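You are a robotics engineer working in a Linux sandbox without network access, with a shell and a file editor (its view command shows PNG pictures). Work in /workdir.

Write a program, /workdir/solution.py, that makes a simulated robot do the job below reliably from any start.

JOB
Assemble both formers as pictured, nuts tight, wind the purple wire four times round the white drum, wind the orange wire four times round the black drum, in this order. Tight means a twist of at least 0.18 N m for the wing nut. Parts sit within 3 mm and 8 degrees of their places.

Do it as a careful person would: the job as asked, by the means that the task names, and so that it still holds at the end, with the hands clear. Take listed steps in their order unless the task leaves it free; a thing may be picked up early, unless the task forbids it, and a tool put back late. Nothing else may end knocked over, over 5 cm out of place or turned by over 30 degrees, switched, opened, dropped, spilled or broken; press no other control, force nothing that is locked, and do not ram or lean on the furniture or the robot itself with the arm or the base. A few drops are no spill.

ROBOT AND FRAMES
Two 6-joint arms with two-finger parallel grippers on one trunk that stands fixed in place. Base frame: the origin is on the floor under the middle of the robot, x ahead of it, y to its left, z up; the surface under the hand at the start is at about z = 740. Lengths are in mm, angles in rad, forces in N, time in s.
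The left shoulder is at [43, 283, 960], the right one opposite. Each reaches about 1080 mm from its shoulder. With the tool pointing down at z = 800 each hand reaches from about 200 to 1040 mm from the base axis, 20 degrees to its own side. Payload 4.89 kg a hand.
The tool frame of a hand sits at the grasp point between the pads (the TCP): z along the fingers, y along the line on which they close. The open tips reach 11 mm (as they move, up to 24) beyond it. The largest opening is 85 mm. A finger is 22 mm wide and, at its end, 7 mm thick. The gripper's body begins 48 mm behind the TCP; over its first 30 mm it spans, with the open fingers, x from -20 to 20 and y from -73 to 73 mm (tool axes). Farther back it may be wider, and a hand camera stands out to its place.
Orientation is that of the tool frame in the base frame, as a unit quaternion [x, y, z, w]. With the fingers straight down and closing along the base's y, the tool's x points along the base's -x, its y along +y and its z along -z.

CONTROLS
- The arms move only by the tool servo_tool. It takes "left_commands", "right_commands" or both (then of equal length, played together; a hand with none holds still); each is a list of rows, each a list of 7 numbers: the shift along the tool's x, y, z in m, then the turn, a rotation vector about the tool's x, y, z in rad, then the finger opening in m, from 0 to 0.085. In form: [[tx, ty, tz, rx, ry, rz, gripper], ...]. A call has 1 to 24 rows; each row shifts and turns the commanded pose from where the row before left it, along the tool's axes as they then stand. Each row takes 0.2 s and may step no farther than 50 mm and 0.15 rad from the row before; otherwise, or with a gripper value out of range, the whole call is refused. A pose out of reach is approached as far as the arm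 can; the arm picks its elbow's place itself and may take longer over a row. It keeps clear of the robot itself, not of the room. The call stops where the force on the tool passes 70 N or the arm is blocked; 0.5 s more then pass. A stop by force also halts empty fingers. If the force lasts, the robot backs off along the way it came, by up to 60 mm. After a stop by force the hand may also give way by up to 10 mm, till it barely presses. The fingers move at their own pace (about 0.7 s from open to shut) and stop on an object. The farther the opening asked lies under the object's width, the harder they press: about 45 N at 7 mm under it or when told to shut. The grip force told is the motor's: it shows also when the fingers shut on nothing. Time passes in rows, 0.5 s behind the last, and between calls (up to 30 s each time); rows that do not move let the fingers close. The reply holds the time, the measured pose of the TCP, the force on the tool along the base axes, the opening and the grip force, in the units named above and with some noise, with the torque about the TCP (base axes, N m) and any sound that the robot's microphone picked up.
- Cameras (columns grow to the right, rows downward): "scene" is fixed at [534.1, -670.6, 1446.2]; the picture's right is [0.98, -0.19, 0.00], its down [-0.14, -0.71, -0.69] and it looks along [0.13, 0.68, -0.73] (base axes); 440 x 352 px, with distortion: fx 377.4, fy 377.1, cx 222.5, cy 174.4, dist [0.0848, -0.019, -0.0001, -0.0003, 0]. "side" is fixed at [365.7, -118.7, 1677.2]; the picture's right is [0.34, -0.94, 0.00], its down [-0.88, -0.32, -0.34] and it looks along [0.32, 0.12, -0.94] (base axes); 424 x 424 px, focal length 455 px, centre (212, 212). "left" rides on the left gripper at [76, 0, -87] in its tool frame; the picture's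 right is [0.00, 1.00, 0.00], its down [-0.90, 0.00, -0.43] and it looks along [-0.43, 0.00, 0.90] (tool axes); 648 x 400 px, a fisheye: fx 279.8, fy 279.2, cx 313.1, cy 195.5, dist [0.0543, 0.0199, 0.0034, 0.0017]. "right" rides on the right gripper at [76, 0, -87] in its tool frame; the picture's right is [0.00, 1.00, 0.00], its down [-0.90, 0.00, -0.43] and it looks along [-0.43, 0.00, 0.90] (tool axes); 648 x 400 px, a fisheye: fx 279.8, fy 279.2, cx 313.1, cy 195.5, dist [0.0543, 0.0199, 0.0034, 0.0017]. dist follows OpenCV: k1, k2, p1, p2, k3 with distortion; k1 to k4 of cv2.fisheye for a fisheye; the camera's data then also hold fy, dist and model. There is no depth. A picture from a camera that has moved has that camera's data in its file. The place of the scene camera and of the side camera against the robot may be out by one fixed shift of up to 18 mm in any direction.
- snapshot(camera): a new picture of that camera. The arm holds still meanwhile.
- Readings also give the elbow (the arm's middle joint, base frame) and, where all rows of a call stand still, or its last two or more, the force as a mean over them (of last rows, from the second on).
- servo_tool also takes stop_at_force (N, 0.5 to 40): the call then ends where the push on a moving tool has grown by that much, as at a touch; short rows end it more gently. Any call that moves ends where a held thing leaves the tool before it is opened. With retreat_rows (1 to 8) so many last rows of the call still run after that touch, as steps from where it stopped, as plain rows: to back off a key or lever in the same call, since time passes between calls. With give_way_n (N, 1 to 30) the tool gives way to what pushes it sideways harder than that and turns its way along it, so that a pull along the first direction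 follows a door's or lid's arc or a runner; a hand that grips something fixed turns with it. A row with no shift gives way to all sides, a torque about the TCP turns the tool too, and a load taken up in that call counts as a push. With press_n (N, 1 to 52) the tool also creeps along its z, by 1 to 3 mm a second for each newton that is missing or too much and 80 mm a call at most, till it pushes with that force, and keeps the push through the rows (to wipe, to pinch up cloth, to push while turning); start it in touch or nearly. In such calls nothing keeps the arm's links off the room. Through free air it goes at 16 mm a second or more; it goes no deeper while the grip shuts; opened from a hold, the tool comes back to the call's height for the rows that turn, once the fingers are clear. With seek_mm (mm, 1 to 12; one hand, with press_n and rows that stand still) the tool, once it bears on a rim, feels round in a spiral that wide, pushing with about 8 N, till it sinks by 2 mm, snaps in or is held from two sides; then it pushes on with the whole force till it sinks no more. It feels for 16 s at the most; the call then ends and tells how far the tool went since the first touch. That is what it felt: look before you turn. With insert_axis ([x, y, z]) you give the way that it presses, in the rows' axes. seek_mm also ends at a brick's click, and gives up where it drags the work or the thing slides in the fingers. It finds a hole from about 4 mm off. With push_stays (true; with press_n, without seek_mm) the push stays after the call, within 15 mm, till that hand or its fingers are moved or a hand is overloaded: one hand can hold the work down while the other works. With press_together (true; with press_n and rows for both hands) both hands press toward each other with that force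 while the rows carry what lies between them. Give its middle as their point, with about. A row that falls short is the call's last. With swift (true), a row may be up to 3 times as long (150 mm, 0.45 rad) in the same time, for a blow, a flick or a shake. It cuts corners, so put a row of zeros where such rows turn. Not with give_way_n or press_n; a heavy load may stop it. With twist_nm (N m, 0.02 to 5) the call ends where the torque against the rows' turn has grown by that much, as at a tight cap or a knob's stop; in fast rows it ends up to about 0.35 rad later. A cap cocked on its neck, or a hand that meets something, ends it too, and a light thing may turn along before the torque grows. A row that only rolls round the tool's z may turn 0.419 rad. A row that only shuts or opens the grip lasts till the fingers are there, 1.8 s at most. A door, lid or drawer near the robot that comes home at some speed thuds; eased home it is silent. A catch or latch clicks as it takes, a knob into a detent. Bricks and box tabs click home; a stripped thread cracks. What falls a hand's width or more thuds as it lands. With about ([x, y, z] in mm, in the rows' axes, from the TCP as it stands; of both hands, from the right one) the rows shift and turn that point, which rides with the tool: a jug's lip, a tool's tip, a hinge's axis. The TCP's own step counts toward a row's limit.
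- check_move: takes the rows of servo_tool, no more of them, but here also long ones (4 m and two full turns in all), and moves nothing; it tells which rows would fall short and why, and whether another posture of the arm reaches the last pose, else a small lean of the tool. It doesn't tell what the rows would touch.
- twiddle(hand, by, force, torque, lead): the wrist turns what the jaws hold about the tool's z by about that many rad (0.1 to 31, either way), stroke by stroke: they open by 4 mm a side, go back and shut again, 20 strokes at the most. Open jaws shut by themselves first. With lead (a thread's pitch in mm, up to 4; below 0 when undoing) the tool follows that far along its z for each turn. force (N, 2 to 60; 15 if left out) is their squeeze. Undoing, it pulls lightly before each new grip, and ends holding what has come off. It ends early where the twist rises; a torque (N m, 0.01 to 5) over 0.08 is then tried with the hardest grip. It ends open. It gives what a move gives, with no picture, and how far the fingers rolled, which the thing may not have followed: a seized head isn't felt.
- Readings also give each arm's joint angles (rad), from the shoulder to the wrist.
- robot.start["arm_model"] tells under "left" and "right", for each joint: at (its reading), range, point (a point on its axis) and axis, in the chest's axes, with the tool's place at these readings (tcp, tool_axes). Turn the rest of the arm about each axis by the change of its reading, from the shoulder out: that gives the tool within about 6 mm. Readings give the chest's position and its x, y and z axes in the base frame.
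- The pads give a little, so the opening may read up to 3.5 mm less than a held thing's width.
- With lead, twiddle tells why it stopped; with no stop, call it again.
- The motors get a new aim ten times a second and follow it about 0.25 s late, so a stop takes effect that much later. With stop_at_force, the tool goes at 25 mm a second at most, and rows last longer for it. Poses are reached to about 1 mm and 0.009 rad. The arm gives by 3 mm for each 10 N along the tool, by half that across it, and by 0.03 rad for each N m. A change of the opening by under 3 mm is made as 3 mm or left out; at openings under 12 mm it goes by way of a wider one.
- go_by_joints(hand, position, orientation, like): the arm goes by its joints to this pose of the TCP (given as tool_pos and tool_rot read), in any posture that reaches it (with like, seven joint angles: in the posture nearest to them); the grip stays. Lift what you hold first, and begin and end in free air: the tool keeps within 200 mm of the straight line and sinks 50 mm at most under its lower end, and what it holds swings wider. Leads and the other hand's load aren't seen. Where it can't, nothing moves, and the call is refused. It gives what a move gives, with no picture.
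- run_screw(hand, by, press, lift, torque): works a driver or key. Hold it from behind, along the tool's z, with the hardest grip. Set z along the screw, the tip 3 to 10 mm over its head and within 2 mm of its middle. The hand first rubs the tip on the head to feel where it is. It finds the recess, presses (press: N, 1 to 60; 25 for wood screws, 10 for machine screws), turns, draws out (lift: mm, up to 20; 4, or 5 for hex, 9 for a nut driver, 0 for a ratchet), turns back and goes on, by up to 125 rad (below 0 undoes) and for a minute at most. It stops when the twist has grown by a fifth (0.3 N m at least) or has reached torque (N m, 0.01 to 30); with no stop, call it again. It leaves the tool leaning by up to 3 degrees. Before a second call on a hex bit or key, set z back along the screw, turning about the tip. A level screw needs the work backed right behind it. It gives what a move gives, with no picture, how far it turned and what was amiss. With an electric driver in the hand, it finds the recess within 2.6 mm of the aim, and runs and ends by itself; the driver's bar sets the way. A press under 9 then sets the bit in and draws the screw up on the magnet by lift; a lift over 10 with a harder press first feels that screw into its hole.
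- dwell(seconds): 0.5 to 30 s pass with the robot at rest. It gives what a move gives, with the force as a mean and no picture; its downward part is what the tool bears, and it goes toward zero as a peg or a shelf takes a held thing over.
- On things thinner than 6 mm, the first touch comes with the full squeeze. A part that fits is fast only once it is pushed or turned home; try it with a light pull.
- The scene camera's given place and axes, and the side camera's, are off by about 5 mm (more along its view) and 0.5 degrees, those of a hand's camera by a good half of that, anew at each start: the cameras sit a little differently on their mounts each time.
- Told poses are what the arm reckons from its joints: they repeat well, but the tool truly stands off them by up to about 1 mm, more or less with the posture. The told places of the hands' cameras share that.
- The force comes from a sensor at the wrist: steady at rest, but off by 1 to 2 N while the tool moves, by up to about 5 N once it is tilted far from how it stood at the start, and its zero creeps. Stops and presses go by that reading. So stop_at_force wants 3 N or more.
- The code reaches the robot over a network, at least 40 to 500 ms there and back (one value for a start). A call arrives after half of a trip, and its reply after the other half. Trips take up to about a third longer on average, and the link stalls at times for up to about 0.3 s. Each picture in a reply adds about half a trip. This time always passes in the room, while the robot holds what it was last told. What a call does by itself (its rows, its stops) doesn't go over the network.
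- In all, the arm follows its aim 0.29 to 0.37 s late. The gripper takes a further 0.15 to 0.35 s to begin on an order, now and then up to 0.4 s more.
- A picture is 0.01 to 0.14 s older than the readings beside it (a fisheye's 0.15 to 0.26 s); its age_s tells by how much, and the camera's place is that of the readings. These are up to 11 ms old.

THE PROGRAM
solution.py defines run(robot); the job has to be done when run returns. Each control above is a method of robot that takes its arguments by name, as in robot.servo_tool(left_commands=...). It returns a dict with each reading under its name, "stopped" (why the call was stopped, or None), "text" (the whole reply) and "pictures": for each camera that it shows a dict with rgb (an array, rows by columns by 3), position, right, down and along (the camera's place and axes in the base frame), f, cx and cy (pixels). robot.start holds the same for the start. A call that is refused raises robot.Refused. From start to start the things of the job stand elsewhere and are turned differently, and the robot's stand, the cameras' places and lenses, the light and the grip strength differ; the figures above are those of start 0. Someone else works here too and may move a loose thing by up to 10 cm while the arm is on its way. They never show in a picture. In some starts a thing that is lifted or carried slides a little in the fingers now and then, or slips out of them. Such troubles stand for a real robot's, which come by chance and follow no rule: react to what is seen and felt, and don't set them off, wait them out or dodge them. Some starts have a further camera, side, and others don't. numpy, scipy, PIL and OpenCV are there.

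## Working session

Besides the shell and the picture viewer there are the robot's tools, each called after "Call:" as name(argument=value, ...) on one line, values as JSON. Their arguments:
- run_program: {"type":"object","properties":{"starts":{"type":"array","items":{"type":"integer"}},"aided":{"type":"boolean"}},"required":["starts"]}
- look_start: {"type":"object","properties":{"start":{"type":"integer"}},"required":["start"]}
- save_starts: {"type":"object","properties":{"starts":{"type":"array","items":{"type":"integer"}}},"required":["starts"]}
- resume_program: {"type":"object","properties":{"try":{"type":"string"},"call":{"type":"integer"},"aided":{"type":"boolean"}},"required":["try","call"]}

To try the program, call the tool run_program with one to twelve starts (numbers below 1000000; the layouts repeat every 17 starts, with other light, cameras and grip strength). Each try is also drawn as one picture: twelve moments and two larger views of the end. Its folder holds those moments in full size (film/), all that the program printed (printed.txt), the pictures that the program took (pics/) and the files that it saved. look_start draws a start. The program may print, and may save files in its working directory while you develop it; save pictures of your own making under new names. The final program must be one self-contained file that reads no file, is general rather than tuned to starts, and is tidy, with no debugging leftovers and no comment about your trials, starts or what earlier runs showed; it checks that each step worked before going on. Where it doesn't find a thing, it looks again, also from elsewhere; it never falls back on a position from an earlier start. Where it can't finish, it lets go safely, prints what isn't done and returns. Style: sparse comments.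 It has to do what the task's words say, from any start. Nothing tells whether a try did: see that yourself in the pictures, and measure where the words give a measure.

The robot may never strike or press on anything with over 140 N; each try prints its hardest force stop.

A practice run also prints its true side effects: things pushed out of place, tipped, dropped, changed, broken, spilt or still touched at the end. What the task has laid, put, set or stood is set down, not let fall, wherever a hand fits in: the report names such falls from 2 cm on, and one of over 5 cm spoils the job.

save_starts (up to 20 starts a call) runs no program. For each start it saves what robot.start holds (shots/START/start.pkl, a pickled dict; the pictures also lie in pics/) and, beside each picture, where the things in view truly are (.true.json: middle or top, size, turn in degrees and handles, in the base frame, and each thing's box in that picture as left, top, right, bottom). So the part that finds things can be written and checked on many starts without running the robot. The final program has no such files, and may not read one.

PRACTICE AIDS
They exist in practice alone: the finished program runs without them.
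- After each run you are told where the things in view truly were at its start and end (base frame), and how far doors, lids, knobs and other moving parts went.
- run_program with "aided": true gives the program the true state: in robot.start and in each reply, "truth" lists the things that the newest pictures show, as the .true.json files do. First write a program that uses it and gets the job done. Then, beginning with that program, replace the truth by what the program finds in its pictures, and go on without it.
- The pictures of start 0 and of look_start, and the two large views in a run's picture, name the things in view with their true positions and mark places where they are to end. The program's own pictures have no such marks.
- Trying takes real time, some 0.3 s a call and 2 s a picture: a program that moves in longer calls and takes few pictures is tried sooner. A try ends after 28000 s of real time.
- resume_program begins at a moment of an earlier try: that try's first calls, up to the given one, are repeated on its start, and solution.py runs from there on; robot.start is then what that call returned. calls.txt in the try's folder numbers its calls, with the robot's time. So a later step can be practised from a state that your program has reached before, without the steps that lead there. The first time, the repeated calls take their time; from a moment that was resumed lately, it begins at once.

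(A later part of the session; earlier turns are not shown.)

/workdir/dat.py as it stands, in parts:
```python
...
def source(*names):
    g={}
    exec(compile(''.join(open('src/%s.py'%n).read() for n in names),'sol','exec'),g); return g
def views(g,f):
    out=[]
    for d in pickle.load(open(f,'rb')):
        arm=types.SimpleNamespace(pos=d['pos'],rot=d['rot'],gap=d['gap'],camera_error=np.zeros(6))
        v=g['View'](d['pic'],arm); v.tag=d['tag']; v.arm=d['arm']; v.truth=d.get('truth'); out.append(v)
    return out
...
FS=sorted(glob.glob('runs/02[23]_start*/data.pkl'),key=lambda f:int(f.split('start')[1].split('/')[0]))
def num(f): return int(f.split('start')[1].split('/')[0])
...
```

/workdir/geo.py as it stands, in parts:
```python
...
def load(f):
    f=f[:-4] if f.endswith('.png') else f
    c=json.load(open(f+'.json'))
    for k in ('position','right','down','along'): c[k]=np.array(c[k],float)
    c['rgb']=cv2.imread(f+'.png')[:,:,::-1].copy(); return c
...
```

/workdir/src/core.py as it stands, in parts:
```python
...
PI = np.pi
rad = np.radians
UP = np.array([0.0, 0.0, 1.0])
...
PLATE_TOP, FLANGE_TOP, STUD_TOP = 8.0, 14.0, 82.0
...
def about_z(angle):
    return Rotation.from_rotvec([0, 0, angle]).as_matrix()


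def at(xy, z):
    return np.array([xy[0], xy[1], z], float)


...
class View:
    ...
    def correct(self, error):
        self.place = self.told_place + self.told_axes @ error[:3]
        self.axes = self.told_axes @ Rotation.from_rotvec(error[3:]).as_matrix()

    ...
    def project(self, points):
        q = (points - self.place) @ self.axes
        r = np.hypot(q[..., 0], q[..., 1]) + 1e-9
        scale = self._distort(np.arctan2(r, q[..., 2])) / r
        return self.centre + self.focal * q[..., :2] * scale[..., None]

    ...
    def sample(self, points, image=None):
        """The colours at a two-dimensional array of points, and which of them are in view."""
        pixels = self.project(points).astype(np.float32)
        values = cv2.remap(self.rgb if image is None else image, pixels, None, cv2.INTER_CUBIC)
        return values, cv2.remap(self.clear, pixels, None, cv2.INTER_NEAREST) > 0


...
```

View /workdir/v/a.png

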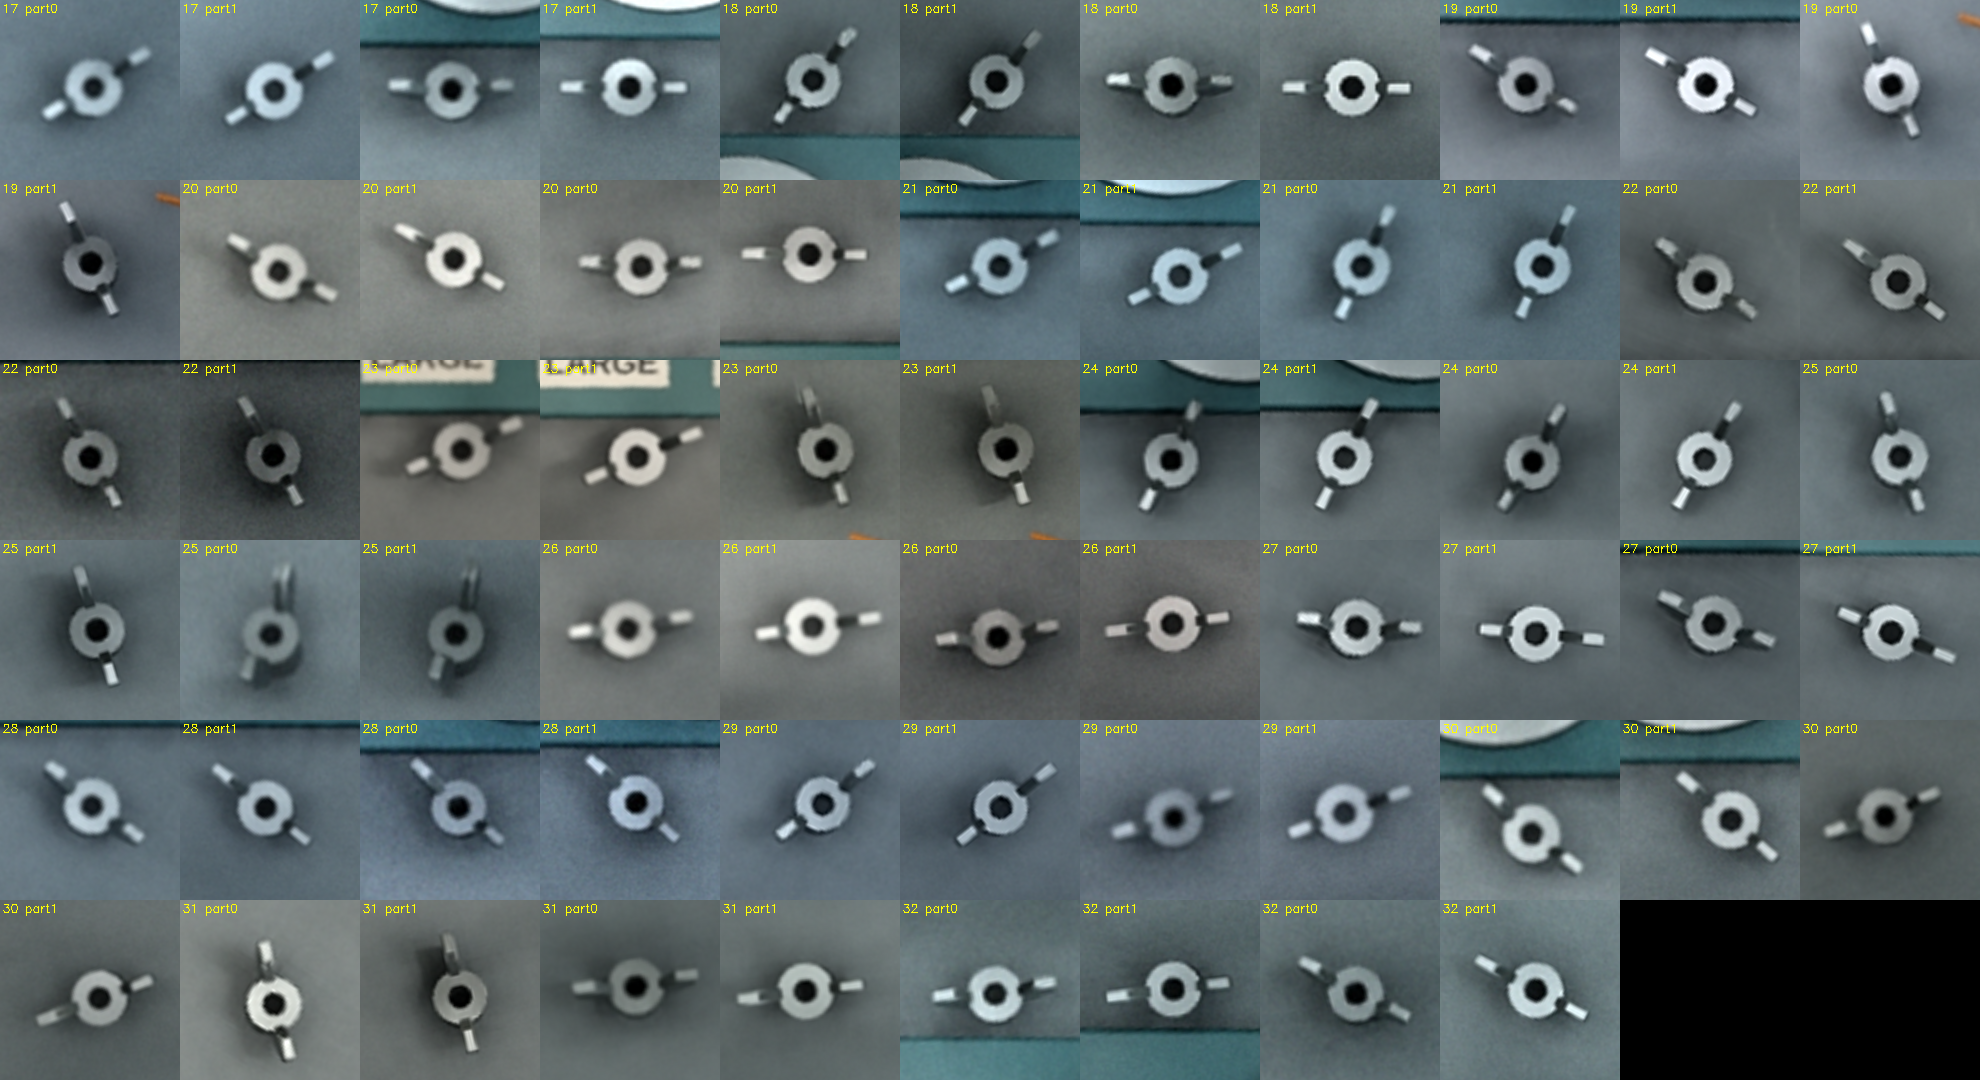

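View /workdir/v/b.png

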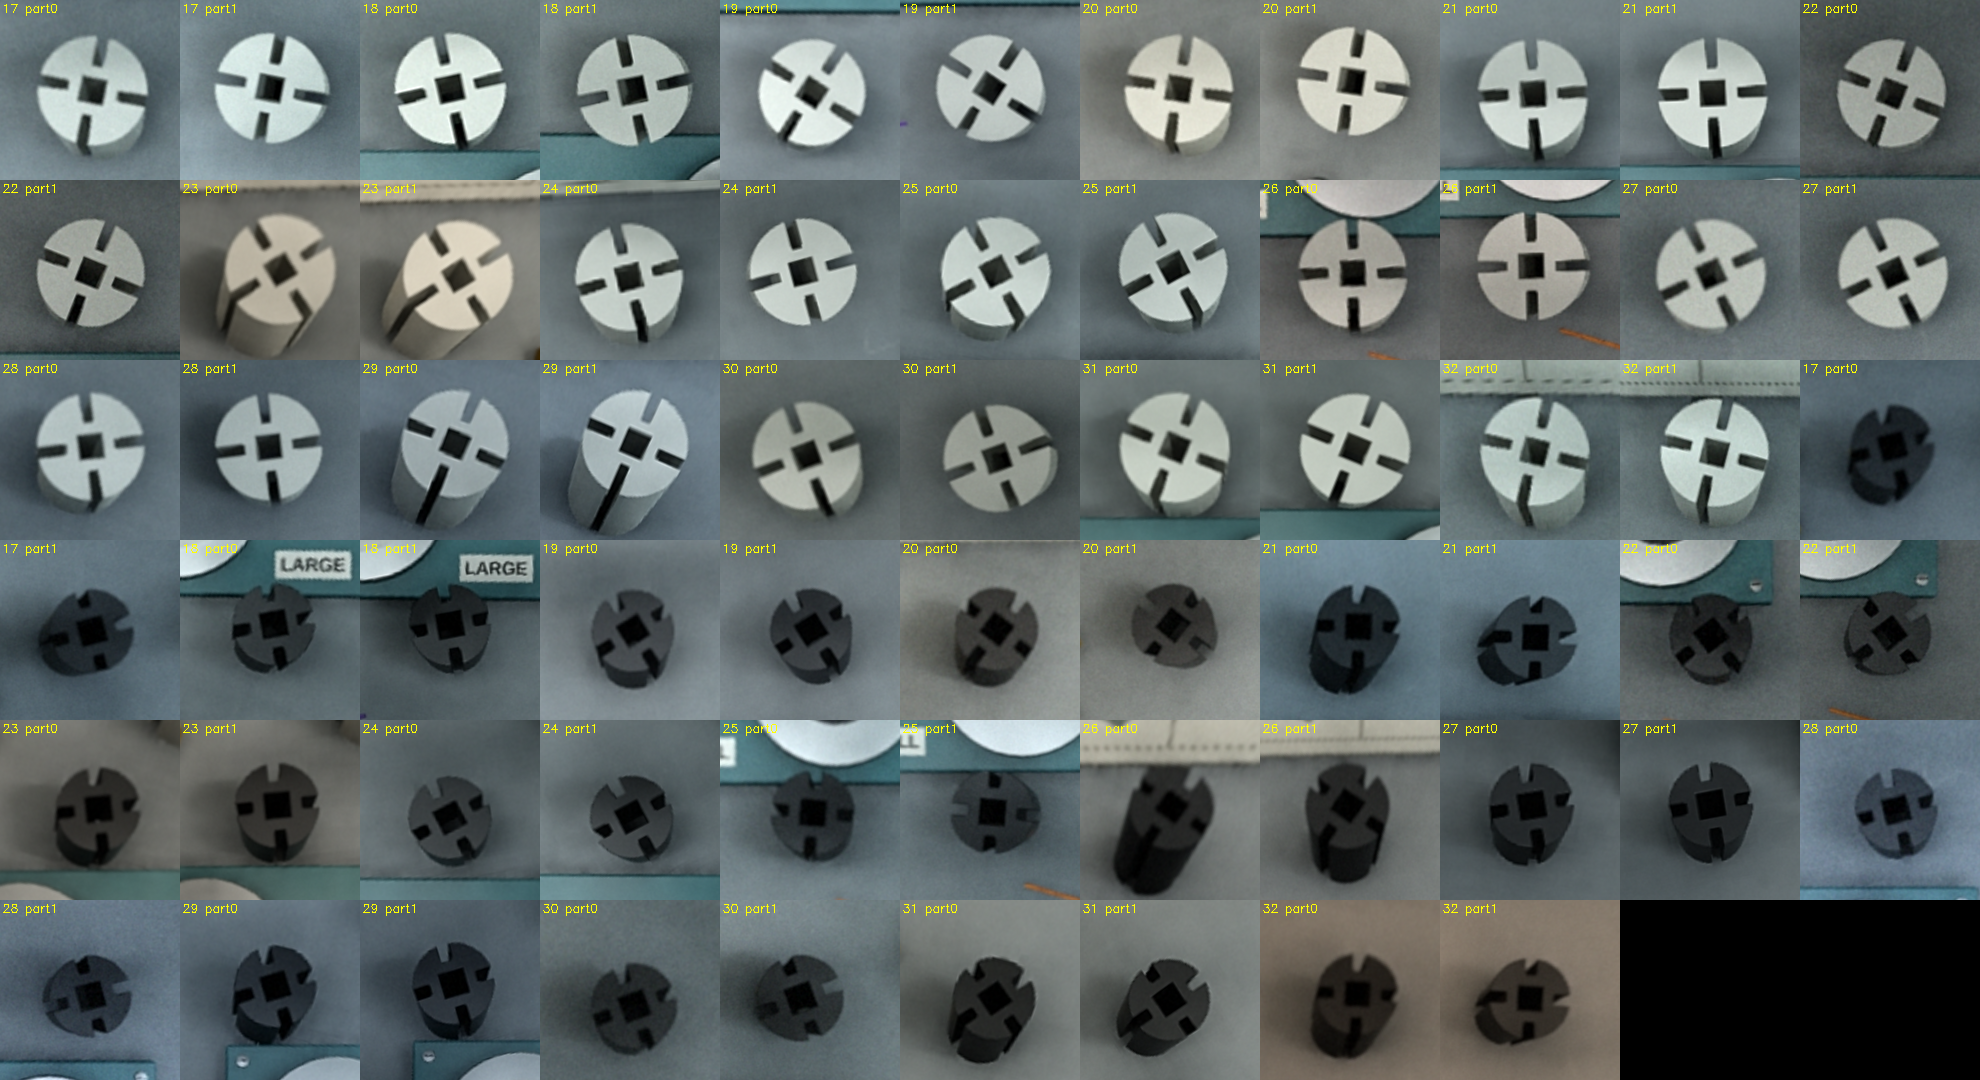

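```bash
cd /workdir && cat > src/vision.py <<'EOF'


def polygon(corners, z, sign, spacing=1.5, margin=1.0, closed=True):
    """Edge points of an anticlockwise outline: x, y, z, outward normal, and +1 where the inside is brighter."""
    corners, rows = np.array(corners, float), []
    for a, b in list(zip(corners, np.roll(corners, -1, 0)))[:None if closed else -1]:
        length = np.linalg.norm(b - a)
        way = (b - a) / length
        for s in np.linspace(margin, length - margin, max(2, int(length / spacing))):
            rows.append([*(a + s * way), z, way[1], -way[0], 0, sign])
    return np.array(rows)


def box(x, y, half_x, half_y):
    return [(x - half_x, y - half_y), (x + half_x, y - half_y), (x + half_x, y + half_y), (x - half_x, y + half_y)]


def circle(x, y, radius, z, sign, spacing=1.5):
    angles = np.linspace(0, 2 * PI, 4 * int(np.ceil(PI * radius / 2 / spacing)), endpoint=False)
    return np.array([[x + radius * c, y + radius * s, z, c, s, 0, sign] for c, s in zip(np.cos(angles), np.sin(angles))])


def repeated(edges, times):
    turns = [about_z(2 * PI * k / times).T for k in range(times)]
    return np.vstack([np.hstack([edges[:, :3] @ t, edges[:, 3:6] @ t, edges[:, 6:]]) for t in turns])


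def placed(edges, pose):
    """Edges at a pose: position, yaw, and tilts about the part's own x and y."""
    axes = about_z(pose[3]) @ Rotation.from_rotvec([pose[4], pose[5], 0]).as_matrix()
    return np.hstack([pose[:3] + edges[:, :3] @ axes.T, edges[:, 3:6] @ axes.T, edges[:, 6:]])


def faces(view, edges):
    """Which edges have their wall turned to the camera."""
    return ((view.place - edges[:, :3]) * edges[:, 3:6]).sum(1) > 0


def plan(centre, half, step, z):
    """A level grid of points whose rows run along x and whose columns run along y."""
    x, y = (c + step * np.arange(-int(h / step), int(h / step) + 1) for c, h in zip(centre, half))
    return np.dstack([*np.meshgrid(x, y, indexing='ij'), np.full((len(x), len(y)), float(z))])


def match(values, seen, edges, step, yaws, floor):
    """At each cell of a plan: how well the edges agree with the picture, and at which yaw."""
    slope = np.gradient(cv2.GaussianBlur(values, (0, 0), 1.0))
    size = (np.hypot(*slope) + floor) / (ndimage.binary_erosion(seen, iterations=3) + 1e-9)
    u, v = slope[0] / size, slope[1] / size
    fields = [f.astype(np.float32) for f in (u, v, u * u - v * v, 2 * u * v)]
    n = int(np.hypot(edges[:, 0], edges[:, 1]).max() / step) + 2
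    best, turn = np.full(values.shape, -1.0), np.zeros(values.shape)
    for yaw in yaws:
        x, y, _, nx, ny, _, sign = placed(edges, np.array([0, 0, 0, yaw, 0, 0])).T
        cells = (np.round(x / step).astype(int) + n, np.round(y / step).astype(int) + n)
        either, score = sign == 0, 0
        for field, weight in zip(fields, (-sign * nx, -sign * ny, either * (nx * nx - ny * ny), either * 2 * nx * ny)):
            if weight.any():
                kernel = np.zeros((2 * n + 1, 2 * n + 1), np.float32)
                np.add.at(kernel, cells, weight / len(edges))
                score = score + cv2.filter2D(field, -1, kernel, borderType=cv2.BORDER_CONSTANT)
        turn[score > best] = yaw
        best = np.maximum(best, score)
    return best, turn


def find_edges(view, image, edges, reach):
    """For each edge point: whether a step in brightness lies near it, its pixel, and the picture's direction across it."""
    points, normals, signs = edges[:, :3], edges[:, 3:6], edges[:, 6:]
    pixels = view.project(points)
    along = view.project(points + 0.1 * np.cross(UP, normals)) - pixels
    across = along[:, ::-1] * [1, -1] / np.linalg.norm(along, axis=1, keepdims=True)
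    scale = ((view.project(points + 0.1 * normals) - pixels) * across).sum(1) / 0.1
    across *= np.sign(scale)[:, None]
    reach = np.maximum(reach * np.abs(scale), 1.2)
    offsets = 0.5 * np.arange(-int(2 * reach.max()) - 2, int(2 * reach.max()) + 3)
    line = (pixels[:, None] + offsets[:, None] * across[:, None]).astype(np.float32)
    profile = cv2.remap(image, line, None, cv2.INTER_CUBIC)
    slope = ndimage.gaussian_filter1d(profile, 1.6, axis=1, order=1, mode='nearest')
    slope = np.where(signs == 0, np.abs(slope), -signs * slope)
    near = np.abs(offsets) <= reach[:, None]
    k, rows = np.argmax(np.where(near, slope, -np.inf), 1), np.arange(len(edges))
    a, b, c = slope[rows, k - 1], slope[rows, k], slope[rows, k + 1]
    seen = ((cv2.remap(view.clear, line, None, cv2.INTER_NEAREST) > 0) | ~near).all(1)
    good = seen & (b >= a) & (b > c) & (b > 0.4 + 0.01 * profile[rows, k])
    shift = offsets[k] + 0.25 * (a - c) / np.where(good, a - 2 * b + c, 1)
    return good, pixels + shift[:, None] * across, across, seen


def fit(views, channel, outline, pose, spread, reaches, camera=None):
    """Fits a pose, and on request the camera's error, to the edges of outline(view, pose) in the views.

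    Gives the pose, the share of the visible edge that was confirmed, and the camera's error."""
    start = np.concatenate([pose, [0.0], np.zeros(6) if camera is None else camera])
    prior = np.concatenate([pose, np.zeros(7)])
    spread = np.concatenate([spread, [0.5], np.zeros(6) if camera is None else CAMERA_SPREAD])
    free, state = spread > 0, start.copy()

    def misfit(values):
        state[free] = values
        errors = []
        for view, edges, pixels, across in found:
            if camera is not None:
                view.correct(state[7:])
            miss = ((view.project(placed(edges, state)[:, :3]) - pixels) * across).sum(1)
            errors.append((miss + state[6] * edges[:, 6]) / 0.4)
        errors = np.concatenate(errors)
        return np.concatenate([errors / (1 + errors**2 / softness**2)**0.375, 2 * (values - prior[free]) / spread[free]])

    for reach in reaches:
        found, visible, softness = [], 0, 1 + reach
        for view in views:
            edges = outline(view, state[:6])
            good, pixels, across, seen = find_edges(view, channel(view), placed(edges, state), reach)
            found.append((view, edges[good], pixels[good], across[good]))
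            visible += seen.sum()
        errors = misfit(least_squares(misfit, state[free], x_scale=spread[free], max_nfev=12).x)[:-free.sum()]
    fit.errors, fit.bias, fit.found = errors, state[6], found
    return state[:6], (np.abs(errors) < 1.6).sum() / max(visible, 0.4 * len(edges)), state[7:]


CAMERA_SPREAD = np.array([3.0, 3.0, 3.0, 0.006, 0.006, 0.006])
POST_OFFSET, PLATE_HALF, FLANGE_RADIUS = 110.0, (57.5, 174.0), 50.0
PLATE_RIM = polygon(box(0, 0, *PLATE_HALF), PLATE_TOP, -1, 5.0, 4.0)
FLANGES = np.vstack([circle(0, s * POST_OFFSET, FLANGE_RADIUS, FLANGE_TOP, 1, 3.0) for s in (-1, 1)])
MARKS = np.vstack([circle(0, -POST_OFFSET, 27.0, FLANGE_TOP + 0.3, -1, 2.0)]
                  + [polygon(box(-42.0, s * 30.0, 8.25, 22.5), PLATE_TOP + 0.3, 1, 2.0, 2.0) for s in (-1, 1)])


def plate_outline(view, pose):
    rim = PLATE_RIM.copy()
    rim[faces(view, placed(rim, pose)), 2] = 0.0
    return np.vstack([rim, FLANGES[~faces(view, placed(FLANGES, pose))], MARKS])


def find_plate(view, table):
    """The rough pose of the plate, with the large former on its +y side, or None."""
    grid = plan((750, 0), (380, 520), 3.0, table + PLATE_TOP)
    rgb, seen = view.sample(grid)
    teal = np.log((rgb[..., 1].clip(0) + 8) / (rgb[..., 0].clip(0) + 8))
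    score, turn = match(teal, seen, np.vstack([PLATE_RIM, FLANGES]) * [1, 1, 1, 1, 1, 1, -1], 3.0, rad(np.arange(-90, 90, 3)), 0.02)
    cell = np.unravel_index(score.argmax(), score.shape)
    pose = np.array([*grid[cell][:2], table, turn[cell], 0, 0])
    discs = [view.sample(placed(circle(0, s * POST_OFFSET, 20, FLANGE_TOP, 0), pose)[None, :, :3])[0].mean() for s in (1, -1)]
    pose[3] += PI * (discs[0] < discs[1])
    find_plate.score = score[cell]
    return pose if score[cell] > 0.3 else None
EOF
cat > t3.py <<'EOF'
from dat import *
import time
g=source('core','vision')
out={}
for f in FS:
    V=views(g,f)
    # moved things?
    seen={}
    for v in V:
        for t in v.truth:
            if 'centre' in t: seen.setdefault(t['name'],set()).add(tuple(t['centre'][:2]))
    moved={k:s for k,s in seen.items() if len(s)>(2 if k in('wing nut','keeper star') else 1)}
    if moved: print('MOVED',moved)
    for arm in ('left','right'):
        t0=time.time()
        W=[v for v in V if v.arm==arm]
        p=g['find_plate'](W[0],740); sc=g['find_plate'].score
        C=[v for v in W if v.tag.startswith(('calib','survey'))]
        pose,q,err=g['fit'](C,lambda v:v.rgb[...,0].copy(),g['plate_outline'],p,np.array([20,20,3,0.1,0,0]),(9,5,3,1.5,1),np.zeros(6))
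        out[num(f),arm]=(pose,err)
        print(num(f),arm[0],'%.2f'%sc,p[:2],np.round(pose[:3],2),'%.2f'%np.degrees(pose[3]),'q %.2f'%q,np.round(err[:3],1),np.round(np.degrees(err[3:]),2),'bias %.2f'%g['fit'].bias,'med %.2f'%np.median(abs(g['fit'].errors)*0.4),'%.1fs'%(time.time()-t0))
pickle.dump(out,open('cal.pkl','wb'))
EOF
python t3.py
```

```text
17 l 0.76 [705. -78.] [704.1  -74.03 739.56] -0.13 q 0.72 [ 2.8 -2.8  0.4] [-0.41 -0.07  0.05] bias -0.37 med 0.38 1.3s
17 r 0.77 [702. -75.] [704.31 -74.85 739.98] -0.56 q 0.73 [ 1.6 -2.   1.4] [-0.41 -0.11  0.01] bias -0.15 med 0.41 1.3s
18 l 0.79 [705. -75.] [703.27 -76.54 740.36] -0.13 q 0.72 [-2.2 -0.8 -6.5] [ 0.03  0.26 -0.31] bias -0.45 med 0.33 1.5s
18 r 0.76 [705. -75.] [705.9  -76.69 739.95] -0.83 q 0.71 [-1.7 -1.8  3.5] [-0.1   0.19  0.21] bias -0.24 med 0.37 1.6s
19 l 0.73 [801.  21.] [803.29  25.14 740.51] 0.15 q 0.59 [-0.8  2.  -6.9] [0.16 0.64 0.04] bias -0.25 med 0.42 1.6s
19 r 0.71 [804.  27.] [804.68  25.04 740.54] -0.81 q 0.60 [ 1.7 -0.8 -2.4] [ 0.07 -0.33  0.25] bias -0.20 med 0.37 1.7s
20 l 0.76 [705. -30.] [704.03 -25.16 738.63] -0.16 q 0.72 [ 2.5 -1.1 -1.9] [-0.28 -0.01  0.55] bias -0.39 med 0.34 1.6s
20 r 0.77 [702. -30.] [704.63 -25.18 738.79] -0.47 q 0.69 [ 2.1 -1.6 -1.3] [-0.51  0.6   0.09] bias -0.15 med 0.39 1.8s
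21 l 0.73 [804. -81.] [802.58 -74.82 739.34] 0.18 q 0.66 [ 2.6 -2.5  0.4] [ 0.13  0.16 -0.37] bias -0.37 med 0.38 1.6s
21 r 0.74 [801. -75.] [804.23 -75.84 740.33] -0.66 q 0.74 [1.2 1.4 2.3] [-0.08 -0.28  0.45] bias -0.21 med 0.39 1.2s
22 l 0.77 [699. -78.] [702.49 -75.32 739.75] 0.08 q 0.76 [-1.5  3.2  2.4] [-0.02  0.22 -0.16] bias -0.42 med 0.27 1.1s
22 r 0.79 [699. -75.] [703.29 -75.87 739.23] -0.35 q 0.75 [ 1.3  0.  -1. ] [-0.32 -0.42  0.07] bias -0.30 med 0.39 1.3s
23 l 0.68 [807. -33.] [803.77 -25.6  739.18] 0.04 q 0.73 [ 2.6 -1.   1.4] [0.12 0.28 0.33] bias -0.26 med 0.38 1.7s
23 r 0.73 [801. -30.] [804.31 -25.47 739.29] -0.38 q 0.75 [5.  1.1 1.1] [-0.08 -0.02  0.13] bias -0.23 med 0.38 1.7s
24 l 0.77 [ 753. -126.] [ 752.69 -124.63  740.2 ] -0.06 q 0.74 [ 0.6  0.4 -1.9] [ 0.04  0.02 -0.07] bias -0.41 med 0.34 1.9s
24 r 0.80 [ 747. -126.] [ 753.03 -124.83  740.51] -0.26 q 0.72 [-1.1  1.7 -3.5] [-0.49  0.27 -0.29] bias -0.28 med 0.39 2.0s
25 l 0.70 [801.  21.] [802.77  25.44 738.68] 0.25 q 0.67 [2.8 0.7 0.8] [ 0.23  0.22 -0.52] bias -0.34 med 0.36 1.9s
25 r 0.72 [801.  27.] [803.53  24.08 739.19] -0.58 q 0.71 [ 1.1 -1.   0.3] [-0.24 -0.23  0.35] bias -0.16 med 0.40 2.0s
26 l 0.66 [804. -78.] [804.18 -74.86 738.49] -0.03 q 0.66 [-1.4 -3.   1.8] [-0.35  0.33  0.3 ] bias -0.15 med 0.43 2.0s
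26 r 0.71 [801. -72.] [804.77 -74.99 739.36] -0.92 q 0.67 [ 2.9 -0.7  0. ] [-0.36 -0.4   0.67] bias -0.13 med 0.42 1.5s
27 l 0.78 [705. -78.] [703.87 -74.99 739.7 ] 0.00 q 0.71 [ 1.4 -1.8  0.7] [-0.08  0.08 -0.21] bias -0.41 med 0.32 1.8s
27 r 0.78 [702. -75.] [705.   -75.06 739.81] -0.66 q 0.73 [0.4 1.  0.4] [-0.12  0.13 -0.18] bias -0.07 med 0.38 1.9s
28 l 0.80 [705. -27.] [703.6  -24.9  739.96] -0.00 q 0.71 [-0.6 -0.7 -4.3] [-0.1   0.06  0.09] bias -0.38 med 0.38 1.9s
28 r 0.81 [702. -30.] [703.56 -24.96 739.16] -0.27 q 0.75 [ 2.9  0.9 -3.5] [-0.02  0.1   0.17] bias -0.24 med 0.39 2.0s
29 l 0.76 [807. -78.] [804.76 -75.45 739.49] 0.05 q 0.66 [ 1.8  0.1 -5.7] [0.22 0.02 0.08] bias -0.37 med 0.32 1.8s
29 r 0.72 [801. -75.] [805.32 -75.22 738.56] -0.56 q 0.69 [ 0.5 -1.4  7.6] [-0.51  0.08  0.02] bias -0.09 med 0.44 1.7s
30 l 0.73 [696.  72.] [703.06  73.88 738.99] 0.00 q 0.72 [0.8 3.7 9.9] [-0.14  0.16  0.2 ] bias -0.31 med 0.39 1.7s
30 r 0.79 [702.  78.] [704.    74.26 739.31] -0.29 q 0.73 [-3.1  0.7 -2.5] [-0.16 -0.15  0.02] bias -0.25 med 0.44 1.4s
31 l 0.75 [ 798. -129.] [ 802.13 -125.03  740.15] -0.11 q 0.75 [ 2.5  2.9 -3.9] [-0.04  0.28  0.01] bias -0.39 med 0.30 1.9s
31 r 0.74 [ 804. -129.] [ 802.84 -125.8   739.2 ] -0.21 q 0.76 [-0.1 -3.   1.7] [-0.11  0.34 -0.01] bias -0.23 med 0.35 2.0s
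32 l 0.76 [753. -81.] [752.03 -75.53 739.34] -0.28 q 0.74 [ 1.8  0.2 -5. ] [-0.17  0.41  0.44] bias -0.35 med 0.34 2.0s
32 r 0.78 [750. -78.] [753.06 -76.04 738.6 ] -0.19 q 0.74 [ 1.6 -0.4  0.3] [-0.21 -0.08 -0.24] bias -0.25 med 0.37 1.9s
```

```bash
cd /workdir && cat > t4.py <<'EOF'
from dat import *
g=source('core','vision'); globals().update({k:v for k,v in g.items() if not k.startswith('__')})
cal=pickle.load(open('cal.pkl','rb'))
names='xf xb yl yr ztop rL rS zf rd zd lx0 lx1 ly0 ly1 sy0 sy1 zl off fx zbot'.split()
P=np.array([57.5,57.5,174,174,8,50,50,14,27,14.3,-50.25,-33.75,7.5,52.5,-52.5,-7.5,8.3,110,0,0.])
def poly(c,z,s,n):
    rows=[]
    c=np.array(c,float)
    for (a,b),m in zip(zip(c,np.roll(c,-1,0)),n*2):
        w=(b-a)/np.linalg.norm(b-a)
        for t in np.linspace(0.08,0.92,m): rows.append([*(a+t*(b-a)),z,w[1],-w[0],0,s])
    return np.array(rows)
def circ(x,y,r,z,s,n):
    a=np.arange(n)*2*np.pi/n; return np.array([[x+r*np.cos(t),y+r*np.sin(t),z,np.cos(t),np.sin(t),0,s] for t in a])
def model(P):
    xf,xb,yl,yr,zt,rL,rS,zf,rd,zd,lx0,lx1,ly0,ly1,sy0,sy1,zl,off,fx,zb=P
    rim=[(-xf,-yr),(xb,-yr),(xb,yl),(-xf,yl)]
    G=[poly(rim,zt,-1,[22,60]),poly(rim,zb,-1,[22,60]),circ(0,off,rL,zf,1,100),circ(0,-off,rS,zf,1,100),circ(0,-off,rd,zd,-1,80),
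       poly([(lx0,ly0),(lx1,ly0),(lx1,ly1),(lx0,ly1)],zl,1,[6,20]),poly([(lx0,sy0),(lx1,sy0),(lx1,sy1),(lx0,sy1)],zl,1,[6,20])]
    return np.vstack(G),np.concatenate([np.full(len(x),i) for i,x in enumerate(G)])
runs=[]
for f in FS:
    V=views(g,f)
    for arm in('left','right'):
        C=[v for v in V if v.arm==arm and v.tag.startswith(('calib','survey'))]
        for v in C: v.red=v.rgb[...,0].copy(); v.rgb=None
        runs.append([num(f),arm,C,cal[num(f),arm][0].copy(),cal[num(f),arm][1].copy()])
for it in range(5):
    E,grp=model(P)
    def sel(v,pose):
        fc=faces(v,placed(E,pose)); return np.where(grp==1,fc,np.where(grp<4,~fc,True))
    A=[];b=[];res=[];gs=[]
    for r in runs:
        pose,q,err=fit(r[2],lambda v:v.red,lambda v,p:E[sel(v,p)],np.array([*r[3][:2],740,r[3][3],0,0]),np.array([20,20,3,0.1,0,0]),(2.5,1.5),r[4]); r[3:]=pose.copy(),err.copy(); bias=fit.bias
        obs=[]
        for v in r[2]:
            v.correct(err); s=np.where(sel(v,pose))[0]; good,px,ac,_=find_edges(v,v.red,placed(E[s],pose),2.0); obs.append((v,s[good],px[good],ac[good]))
        def F(x):
            e,_=model(x[:len(P)]); y=x[len(P):]; e=placed(e,np.array([*y[:4],0,0])); o=[]
            for v,s,px,ac in obs:
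                v.correct(y[5:]); o.append(((v.project(e[s,:3])-px)*ac).sum(1)+y[4]*e[s,6])
            return np.concatenate(o)
        x=np.concatenate([P,pose[:4],[bias],err]); f0=F(x); J=np.array([(F(x+1e-4*d)-f0)/1e-4 for d in np.eye(len(x))]).T
        w=1/(1+(f0/0.5)**2); J=J*np.sqrt(w)[:,None]; f1=f0*np.sqrt(w)
        H=J.T@J; gr=J.T@f1; n=len(P); H[n+2,n+2]+=20; gr[n+2]+=20*(pose[2]-740)
        S=H[:n,n:]@np.linalg.inv(H[n:,n:]); A.append(H[:n,:n]-S@H[n:,:n]); b.append(gr[:n]-S@gr[n:]); res.append(f0); gs.append(np.concatenate([grp[s] for _,s,_,_ in obs]))
        if it==4: print(r[0],r[1][0],np.round(pose[:3],2),'%.2f'%np.degrees(pose[3]),'q %.2f'%q,np.round(err[:3],1),np.round(np.degrees(err[3:]),2),'bias %.2f'%bias,'%.2f'%np.median(abs(f0)))
    A=sum(A)+np.eye(len(P))*5; A[4,4]+=1e7; P=P-np.linalg.solve(A,sum(b)); res=np.concatenate(res); gs=np.concatenate(gs)
    print(it,'%.3f'%np.median(abs(res)),[round(np.median(abs(res[gs==i])),2) for i in range(7)],dict(zip(names,np.round(P,2).tolist())))
EOF
python t4.py
```

```text
0 0.502 [np.float64(0.54), np.float64(0.46), np.float64(0.39), np.float64(0.31), np.float64(0.5), np.float64(0.65), np.float64(0.83)] {'xf': 58.28, 'xb': 58.27, 'yl': 175.67, 'yr': 175.35, 'ztop': 8.0, 'rL': 49.63, 'rS': 49.62, 'zf': 14.45, 'rd': 26.93, 'zd': 14.91, 'lx0': -48.96, 'lx1': -32.59, 'ly0': 7.64, 'ly1': 52.27, 'sy0': -52.17, 'sy1': -7.58, 'zl': 8.75, 'off': 110.38, 'fx': 0.0, 'zbot': 1.39}
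1 0.283 [np.float64(0.32), np.float64(0.26), np.float64(0.24), np.float64(0.21), np.float64(0.25), np.float64(0.34), np.float64(0.37)] {'xf': 58.5, 'xb': 58.49, 'yl': 176.2, 'yr': 175.79, 'ztop': 8.0, 'rL': 49.53, 'rS': 49.54, 'zf': 14.6, 'rd': 26.91, 'zd': 15.11, 'lx0': -48.55, 'lx1': -32.2, 'ly0': 7.65, 'ly1': 52.2, 'sy0': -52.09, 'sy1': -7.58, 'zl': 8.99, 'off': 110.49, 'fx': 0.0, 'zbot': 2.11}
2 0.216 [np.float64(0.26), np.float64(0.24), np.float64(0.22), np.float64(0.2), np.float64(0.2), np.float64(0.19), np.float64(0.19)] {'xf': 58.58, 'xb': 58.56, 'yl': 176.37, 'yr': 175.94, 'ztop': 8.0, 'rL': 49.48, 'rS': 49.5, 'zf': 14.63, 'rd': 26.91, 'zd': 15.15, 'lx0': -48.41, 'lx1': -32.11, 'ly0': 7.66, 'ly1': 52.16, 'sy0': -52.06, 'sy1': -7.6, 'zl': 9.07, 'off': 110.52, 'fx': 0.0, 'zbot': 2.26}
3 0.208 [np.float64(0.25), np.float64(0.23), np.float64(0.21), np.float64(0.2), np.float64(0.19), np.float64(0.17), np.float64(0.17)] {'xf': 58.6, 'xb': 58.58, 'yl': 176.43, 'yr': 176.0, 'ztop': 8.0, 'rL': 49.45, 'rS': 49.47, 'zf': 14.62, 'rd': 26.92, 'zd': 15.16, 'lx0': -48.36, 'lx1': -32.09, 'ly0': 7.67, 'ly1': 52.14, 'sy0': -52.04, 'sy1': -7.61, 'zl': 9.09, 'off': 110.52, 'fx': 0.0, 'zbot': 2.27}
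17 l [703.92 -74.52 739.49] -0.14 q 0.96 [ 2.6 -2.7 -1. ] [-0.42 -0.07 -0.  ] bias 0.15 0.18
17 r [703.11 -74.34 739.1 ] -0.00 q 0.97 [ 1.2 -1.3  1.9] [-0.21 -0.01 -0.04] bias 0.15 0.19
18 l [703.19 -76.97 739.8 ] -0.08 q 0.95 [-2.2 -0.9 -7.5] [ 0.01  0.26 -0.39] bias 0.04 0.12
18 r [704.46 -76.16 739.05] -0.11 q 0.92 [-1.9 -1.4  3.9] [0.02 0.27 0.05] bias 0.04 0.20
19 l [803.   24.9 739.6] 0.05 q 0.69 [ 0.4  1.4 -7.1] [0.08 0.4  0.03] bias 0.11 0.40
19 r [803.55  25.51 739.51] -0.27 q 0.75 [ 1.2  0.  -2.3] [ 0.29 -0.19  0.16] bias 0.10 0.37
20 l [703.96 -25.56 738.06] -0.08 q 0.95 [ 2.6 -1.4 -2.8] [-0.33 -0.    0.4 ] bias 0.11 0.21
20 r [703.4  -24.67 738.3 ] 0.10 q 0.87 [ 2.2 -0.5 -0.9] [-0.27  0.6  -0.02] bias 0.09 0.24
21 l [802.53 -75.19 738.84] 0.20 q 0.85 [ 2.7 -2.9 -0.8] [-0.    0.15 -0.41] bias 0.10 0.29
21 r [803.53 -75.39 739.91] -0.36 q 0.97 [0.8 1.6 1.9] [-0.04 -0.18  0.44] bias 0.09 0.20
22 l [702.55 -75.67 739.42] 0.16 q 0.97 [-1.8  3.4  1.2] [-0.02  0.26 -0.23] bias 0.07 0.13
22 r [702.74 -75.42 739.03] -0.11 q 0.96 [ 1.   0.6 -1.7] [-0.25 -0.31 -0.01] bias 0.07 0.17
23 l [803.43 -25.95 738.96] 0.04 q 0.96 [ 2.5 -1.5  0.5] [0.04 0.27 0.24] bias 0.17 0.19
23 r [803.55 -24.99 739.22] -0.07 q 0.95 [4.6 1.5 0.3] [-0.05  0.09  0.14] bias 0.10 0.20
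24 l [ 752.72 -125.05  739.84] -0.01 q 0.96 [ 0.2  0.6 -3.1] [ 0.03  0.07 -0.13] bias 0.07 0.18
24 r [ 752.16 -124.34  739.68] 0.13 q 0.96 [-1.5  2.7 -3.3] [-0.28  0.35 -0.35] bias 0.08 0.17
25 l [802.64  25.14 738.36] 0.27 q 0.92 [ 2.9  0.1 -0.4] [ 0.07  0.19 -0.6 ] bias 0.08 0.28
25 r [802.95  24.62 738.72] -0.42 q 0.83 [ 0.4 -1.1  0.1] [-0.25 -0.08  0.41] bias 0.17 0.32
26 l [803.55 -75.11 739.02] -0.06 q 0.83 [-1.7 -3.5  0.1] [-0.47  0.34  0.24] bias 0.18 0.34
26 r [803.52 -74.46 738.59] -0.39 q 0.84 [2.7 0.1 0.4] [-0.17 -0.33  0.63] bias 0.08 0.34
27 l [703.75 -75.46 739.3 ] -0.01 q 0.97 [ 1.  -1.9 -0.7] [-0.14  0.11 -0.21] bias 0.07 0.16
27 r [703.66 -74.5  739.07] -0.01 q 0.96 [0.1 1.6 1. ] [ 0.04  0.21 -0.26] bias 0.16 0.18
28 l [703.36 -25.27 739.64] -0.01 q 0.95 [-0.6 -0.9 -5.3] [-0.15  0.04  0.02] bias 0.12 0.22
28 r [702.94 -24.51 739.07] -0.05 q 0.97 [ 2.4  1.4 -4.3] [0.04 0.21 0.14] bias 0.10 0.14
29 l [804.77 -75.85 738.72] 0.07 q 0.82 [ 1.4 -0.3 -6.8] [0.11 0.07 0.07] bias 0.07 0.20
29 r [804.25 -74.73 738.05] -0.13 q 0.85 [ 0.2 -0.7  7.4] [-0.36  0.16 -0.05] bias 0.23 0.34
30 l [702.86  73.61 738.67] -0.03 q 0.89 [1.  3.8 8.6] [-0.16  0.1   0.21] bias 0.15 0.26
30 r [703.32  74.73 738.56] -0.06 q 0.94 [-3.4  1.2 -2.5] [-0.05 -0.05  0.  ] bias 0.14 0.21
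31 l [ 802.3  -125.41  739.36] -0.04 q 0.96 [ 2.3  2.7 -4.8] [-0.11  0.33 -0.04] bias 0.09 0.16
31 r [ 802.36 -125.35  739.15] -0.05 q 0.96 [-0.6 -2.4  0.9] [-0.04  0.45 -0.02] bias 0.17 0.16
32 l [751.98 -75.94 738.97] -0.21 q 0.97 [ 1.6  0.4 -6.1] [-0.17  0.44  0.35] bias 0.19 0.18
32 r [752.59 -75.59 738.32] -0.03 q 0.96 [ 1.1 -0.  -0.3] [-0.15  0.03 -0.22] bias 0.09 0.17
4 0.208 [np.float64(0.25), np.float64(0.24), np.float64(0.22), np.float64(0.2), np.float64(0.19), np.float64(0.17), np.float64(0.17)] {'xf': 58.61, 'xb': 58.59, 'yl': 176.46, 'yr': 176.02, 'ztop': 8.0, 'rL': 49.44, 'rS': 49.47, 'zf': 14.62, 'rd': 26.92, 'zd': 15.16, 'lx0': -48.35, 'lx1': -32.08, 'ly0': 7.68, 'ly1': 52.14, 'sy0': -52.03, 'sy1': -7.62, 'zl': 9.09, 'off': 110.52, 'fx': 0.0, 'zbot': 2.26}
```

```bash
cd /workdir && sed -i 's/A\[4,4\]+=1e7;/A[4,4]+=1e7; A[17,17]+=1e8;/; s/^P=np.array(.*/P=np.array([58.3,58.3,175.4,175.4,8,49.3,49.3,14.5,26.8,15,-48.1,-31.9,7.6,51.9,-51.9,-7.6,9,110,0,2.])/' t4.py && python t4.py | tail -22
```

```text
22 r [702.75 -75.79 738.96] -0.12 q 0.95 [ 1.   0.3 -0.9] [-0.27 -0.33 -0.  ] bias 0.08 0.15
23 l [803.44 -25.65 739.05] 0.04 q 0.95 [ 2.3 -1.7  1.1] [0.02 0.3  0.25] bias 0.18 0.19
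23 r [803.55 -25.36 739.21] -0.08 q 0.93 [4.6 1.2 1.1] [-0.07  0.08  0.14] bias 0.11 0.21
24 l [ 752.72 -124.75  739.89] -0.01 q 0.95 [ 0.2  0.4 -2.4] [ 0.01  0.09 -0.13] bias 0.07 0.18
24 r [ 752.17 -124.71  739.62] 0.12 q 0.95 [-1.3  2.4 -2.6] [-0.3   0.32 -0.35] bias 0.08 0.17
25 l [802.66  25.44 738.36] 0.28 q 0.88 [ 2.7 -0.1  0.3] [ 0.06  0.23 -0.6 ] bias 0.09 0.29
25 r [802.97  24.23 738.77] -0.43 q 0.81 [ 0.5 -1.3  0.8] [-0.25 -0.1   0.42] bias 0.19 0.33
26 l [803.56 -74.8  739.01] -0.07 q 0.80 [-1.9 -3.8  0.8] [-0.51  0.37  0.25] bias 0.19 0.34
26 r [803.61 -74.84 738.48] -0.47 q 0.81 [ 2.9 -0.4  1.3] [-0.24 -0.38  0.7 ] bias 0.09 0.33
27 l [703.75 -75.17 739.25] -0.02 q 0.96 [ 0.8 -2.2  0.1] [-0.16  0.13 -0.2 ] bias 0.08 0.17
27 r [703.67 -74.87 739.03] -0.03 q 0.95 [0.2 1.4 1.8] [ 0.02  0.19 -0.25] bias 0.17 0.17
28 l [703.38 -24.99 739.63] -0.00 q 0.93 [-0.8 -1.  -4.5] [-0.14  0.07  0.02] bias 0.13 0.22
28 r [702.94 -24.87 739.01] -0.05 q 0.96 [ 2.5  1.2 -3.5] [0.03 0.2  0.13] bias 0.11 0.15
29 l [804.75 -75.57 738.89] 0.06 q 0.83 [ 1.4 -0.5 -6.2] [0.1  0.07 0.08] bias 0.07 0.19
29 r [804.24 -75.1  738.11] -0.13 q 0.84 [ 0.4 -0.9  8. ] [-0.38  0.13 -0.04] bias 0.24 0.32
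30 l [702.87  73.89 738.68] -0.03 q 0.88 [0.8 3.6 9.3] [-0.17  0.14  0.21] bias 0.16 0.25
30 r [703.31  74.36 738.54] -0.05 q 0.93 [-3.4  1.  -1.7] [-0.07 -0.04 -0.01] bias 0.15 0.22
31 l [ 802.29 -125.11  739.48] -0.04 q 0.96 [ 2.2  2.5 -4.2] [-0.13  0.34 -0.04] bias 0.09 0.16
31 r [ 802.36 -125.72  739.15] -0.05 q 0.96 [-0.4 -2.7  1.6] [-0.05  0.42 -0.02] bias 0.17 0.14
32 l [751.97 -75.65 739.  ] -0.22 q 0.97 [ 1.5  0.1 -5.3] [-0.18  0.46  0.37] bias 0.20 0.19
32 r [752.59 -75.96 738.24] -0.03 q 0.95 [ 1.2 -0.3  0.5] [-0.17  0.   -0.22] bias 0.10 0.17
4 0.207 [np.float64(0.26), np.float64(0.26), np.float64(0.22), np.float64(0.2), np.float64(0.18), np.float64(0.17), np.float64(0.17)] {'xf': 58.44, 'xb': 58.41, 'yl': 175.94, 'yr': 175.4, 'ztop': 8.0, 'rL': 49.28, 'rS': 49.3, 'zf': 14.68, 'rd': 26.84, 'zd': 15.23, 'lx0': -48.2, 'lx1': -31.99, 'ly0': 7.7, 'ly1': 51.99, 'sy0': -51.79, 'sy1': -7.54, 'zl': 9.1, 'off': 110.0, 'fx': 0.0, 'zbot': 1.82}
```

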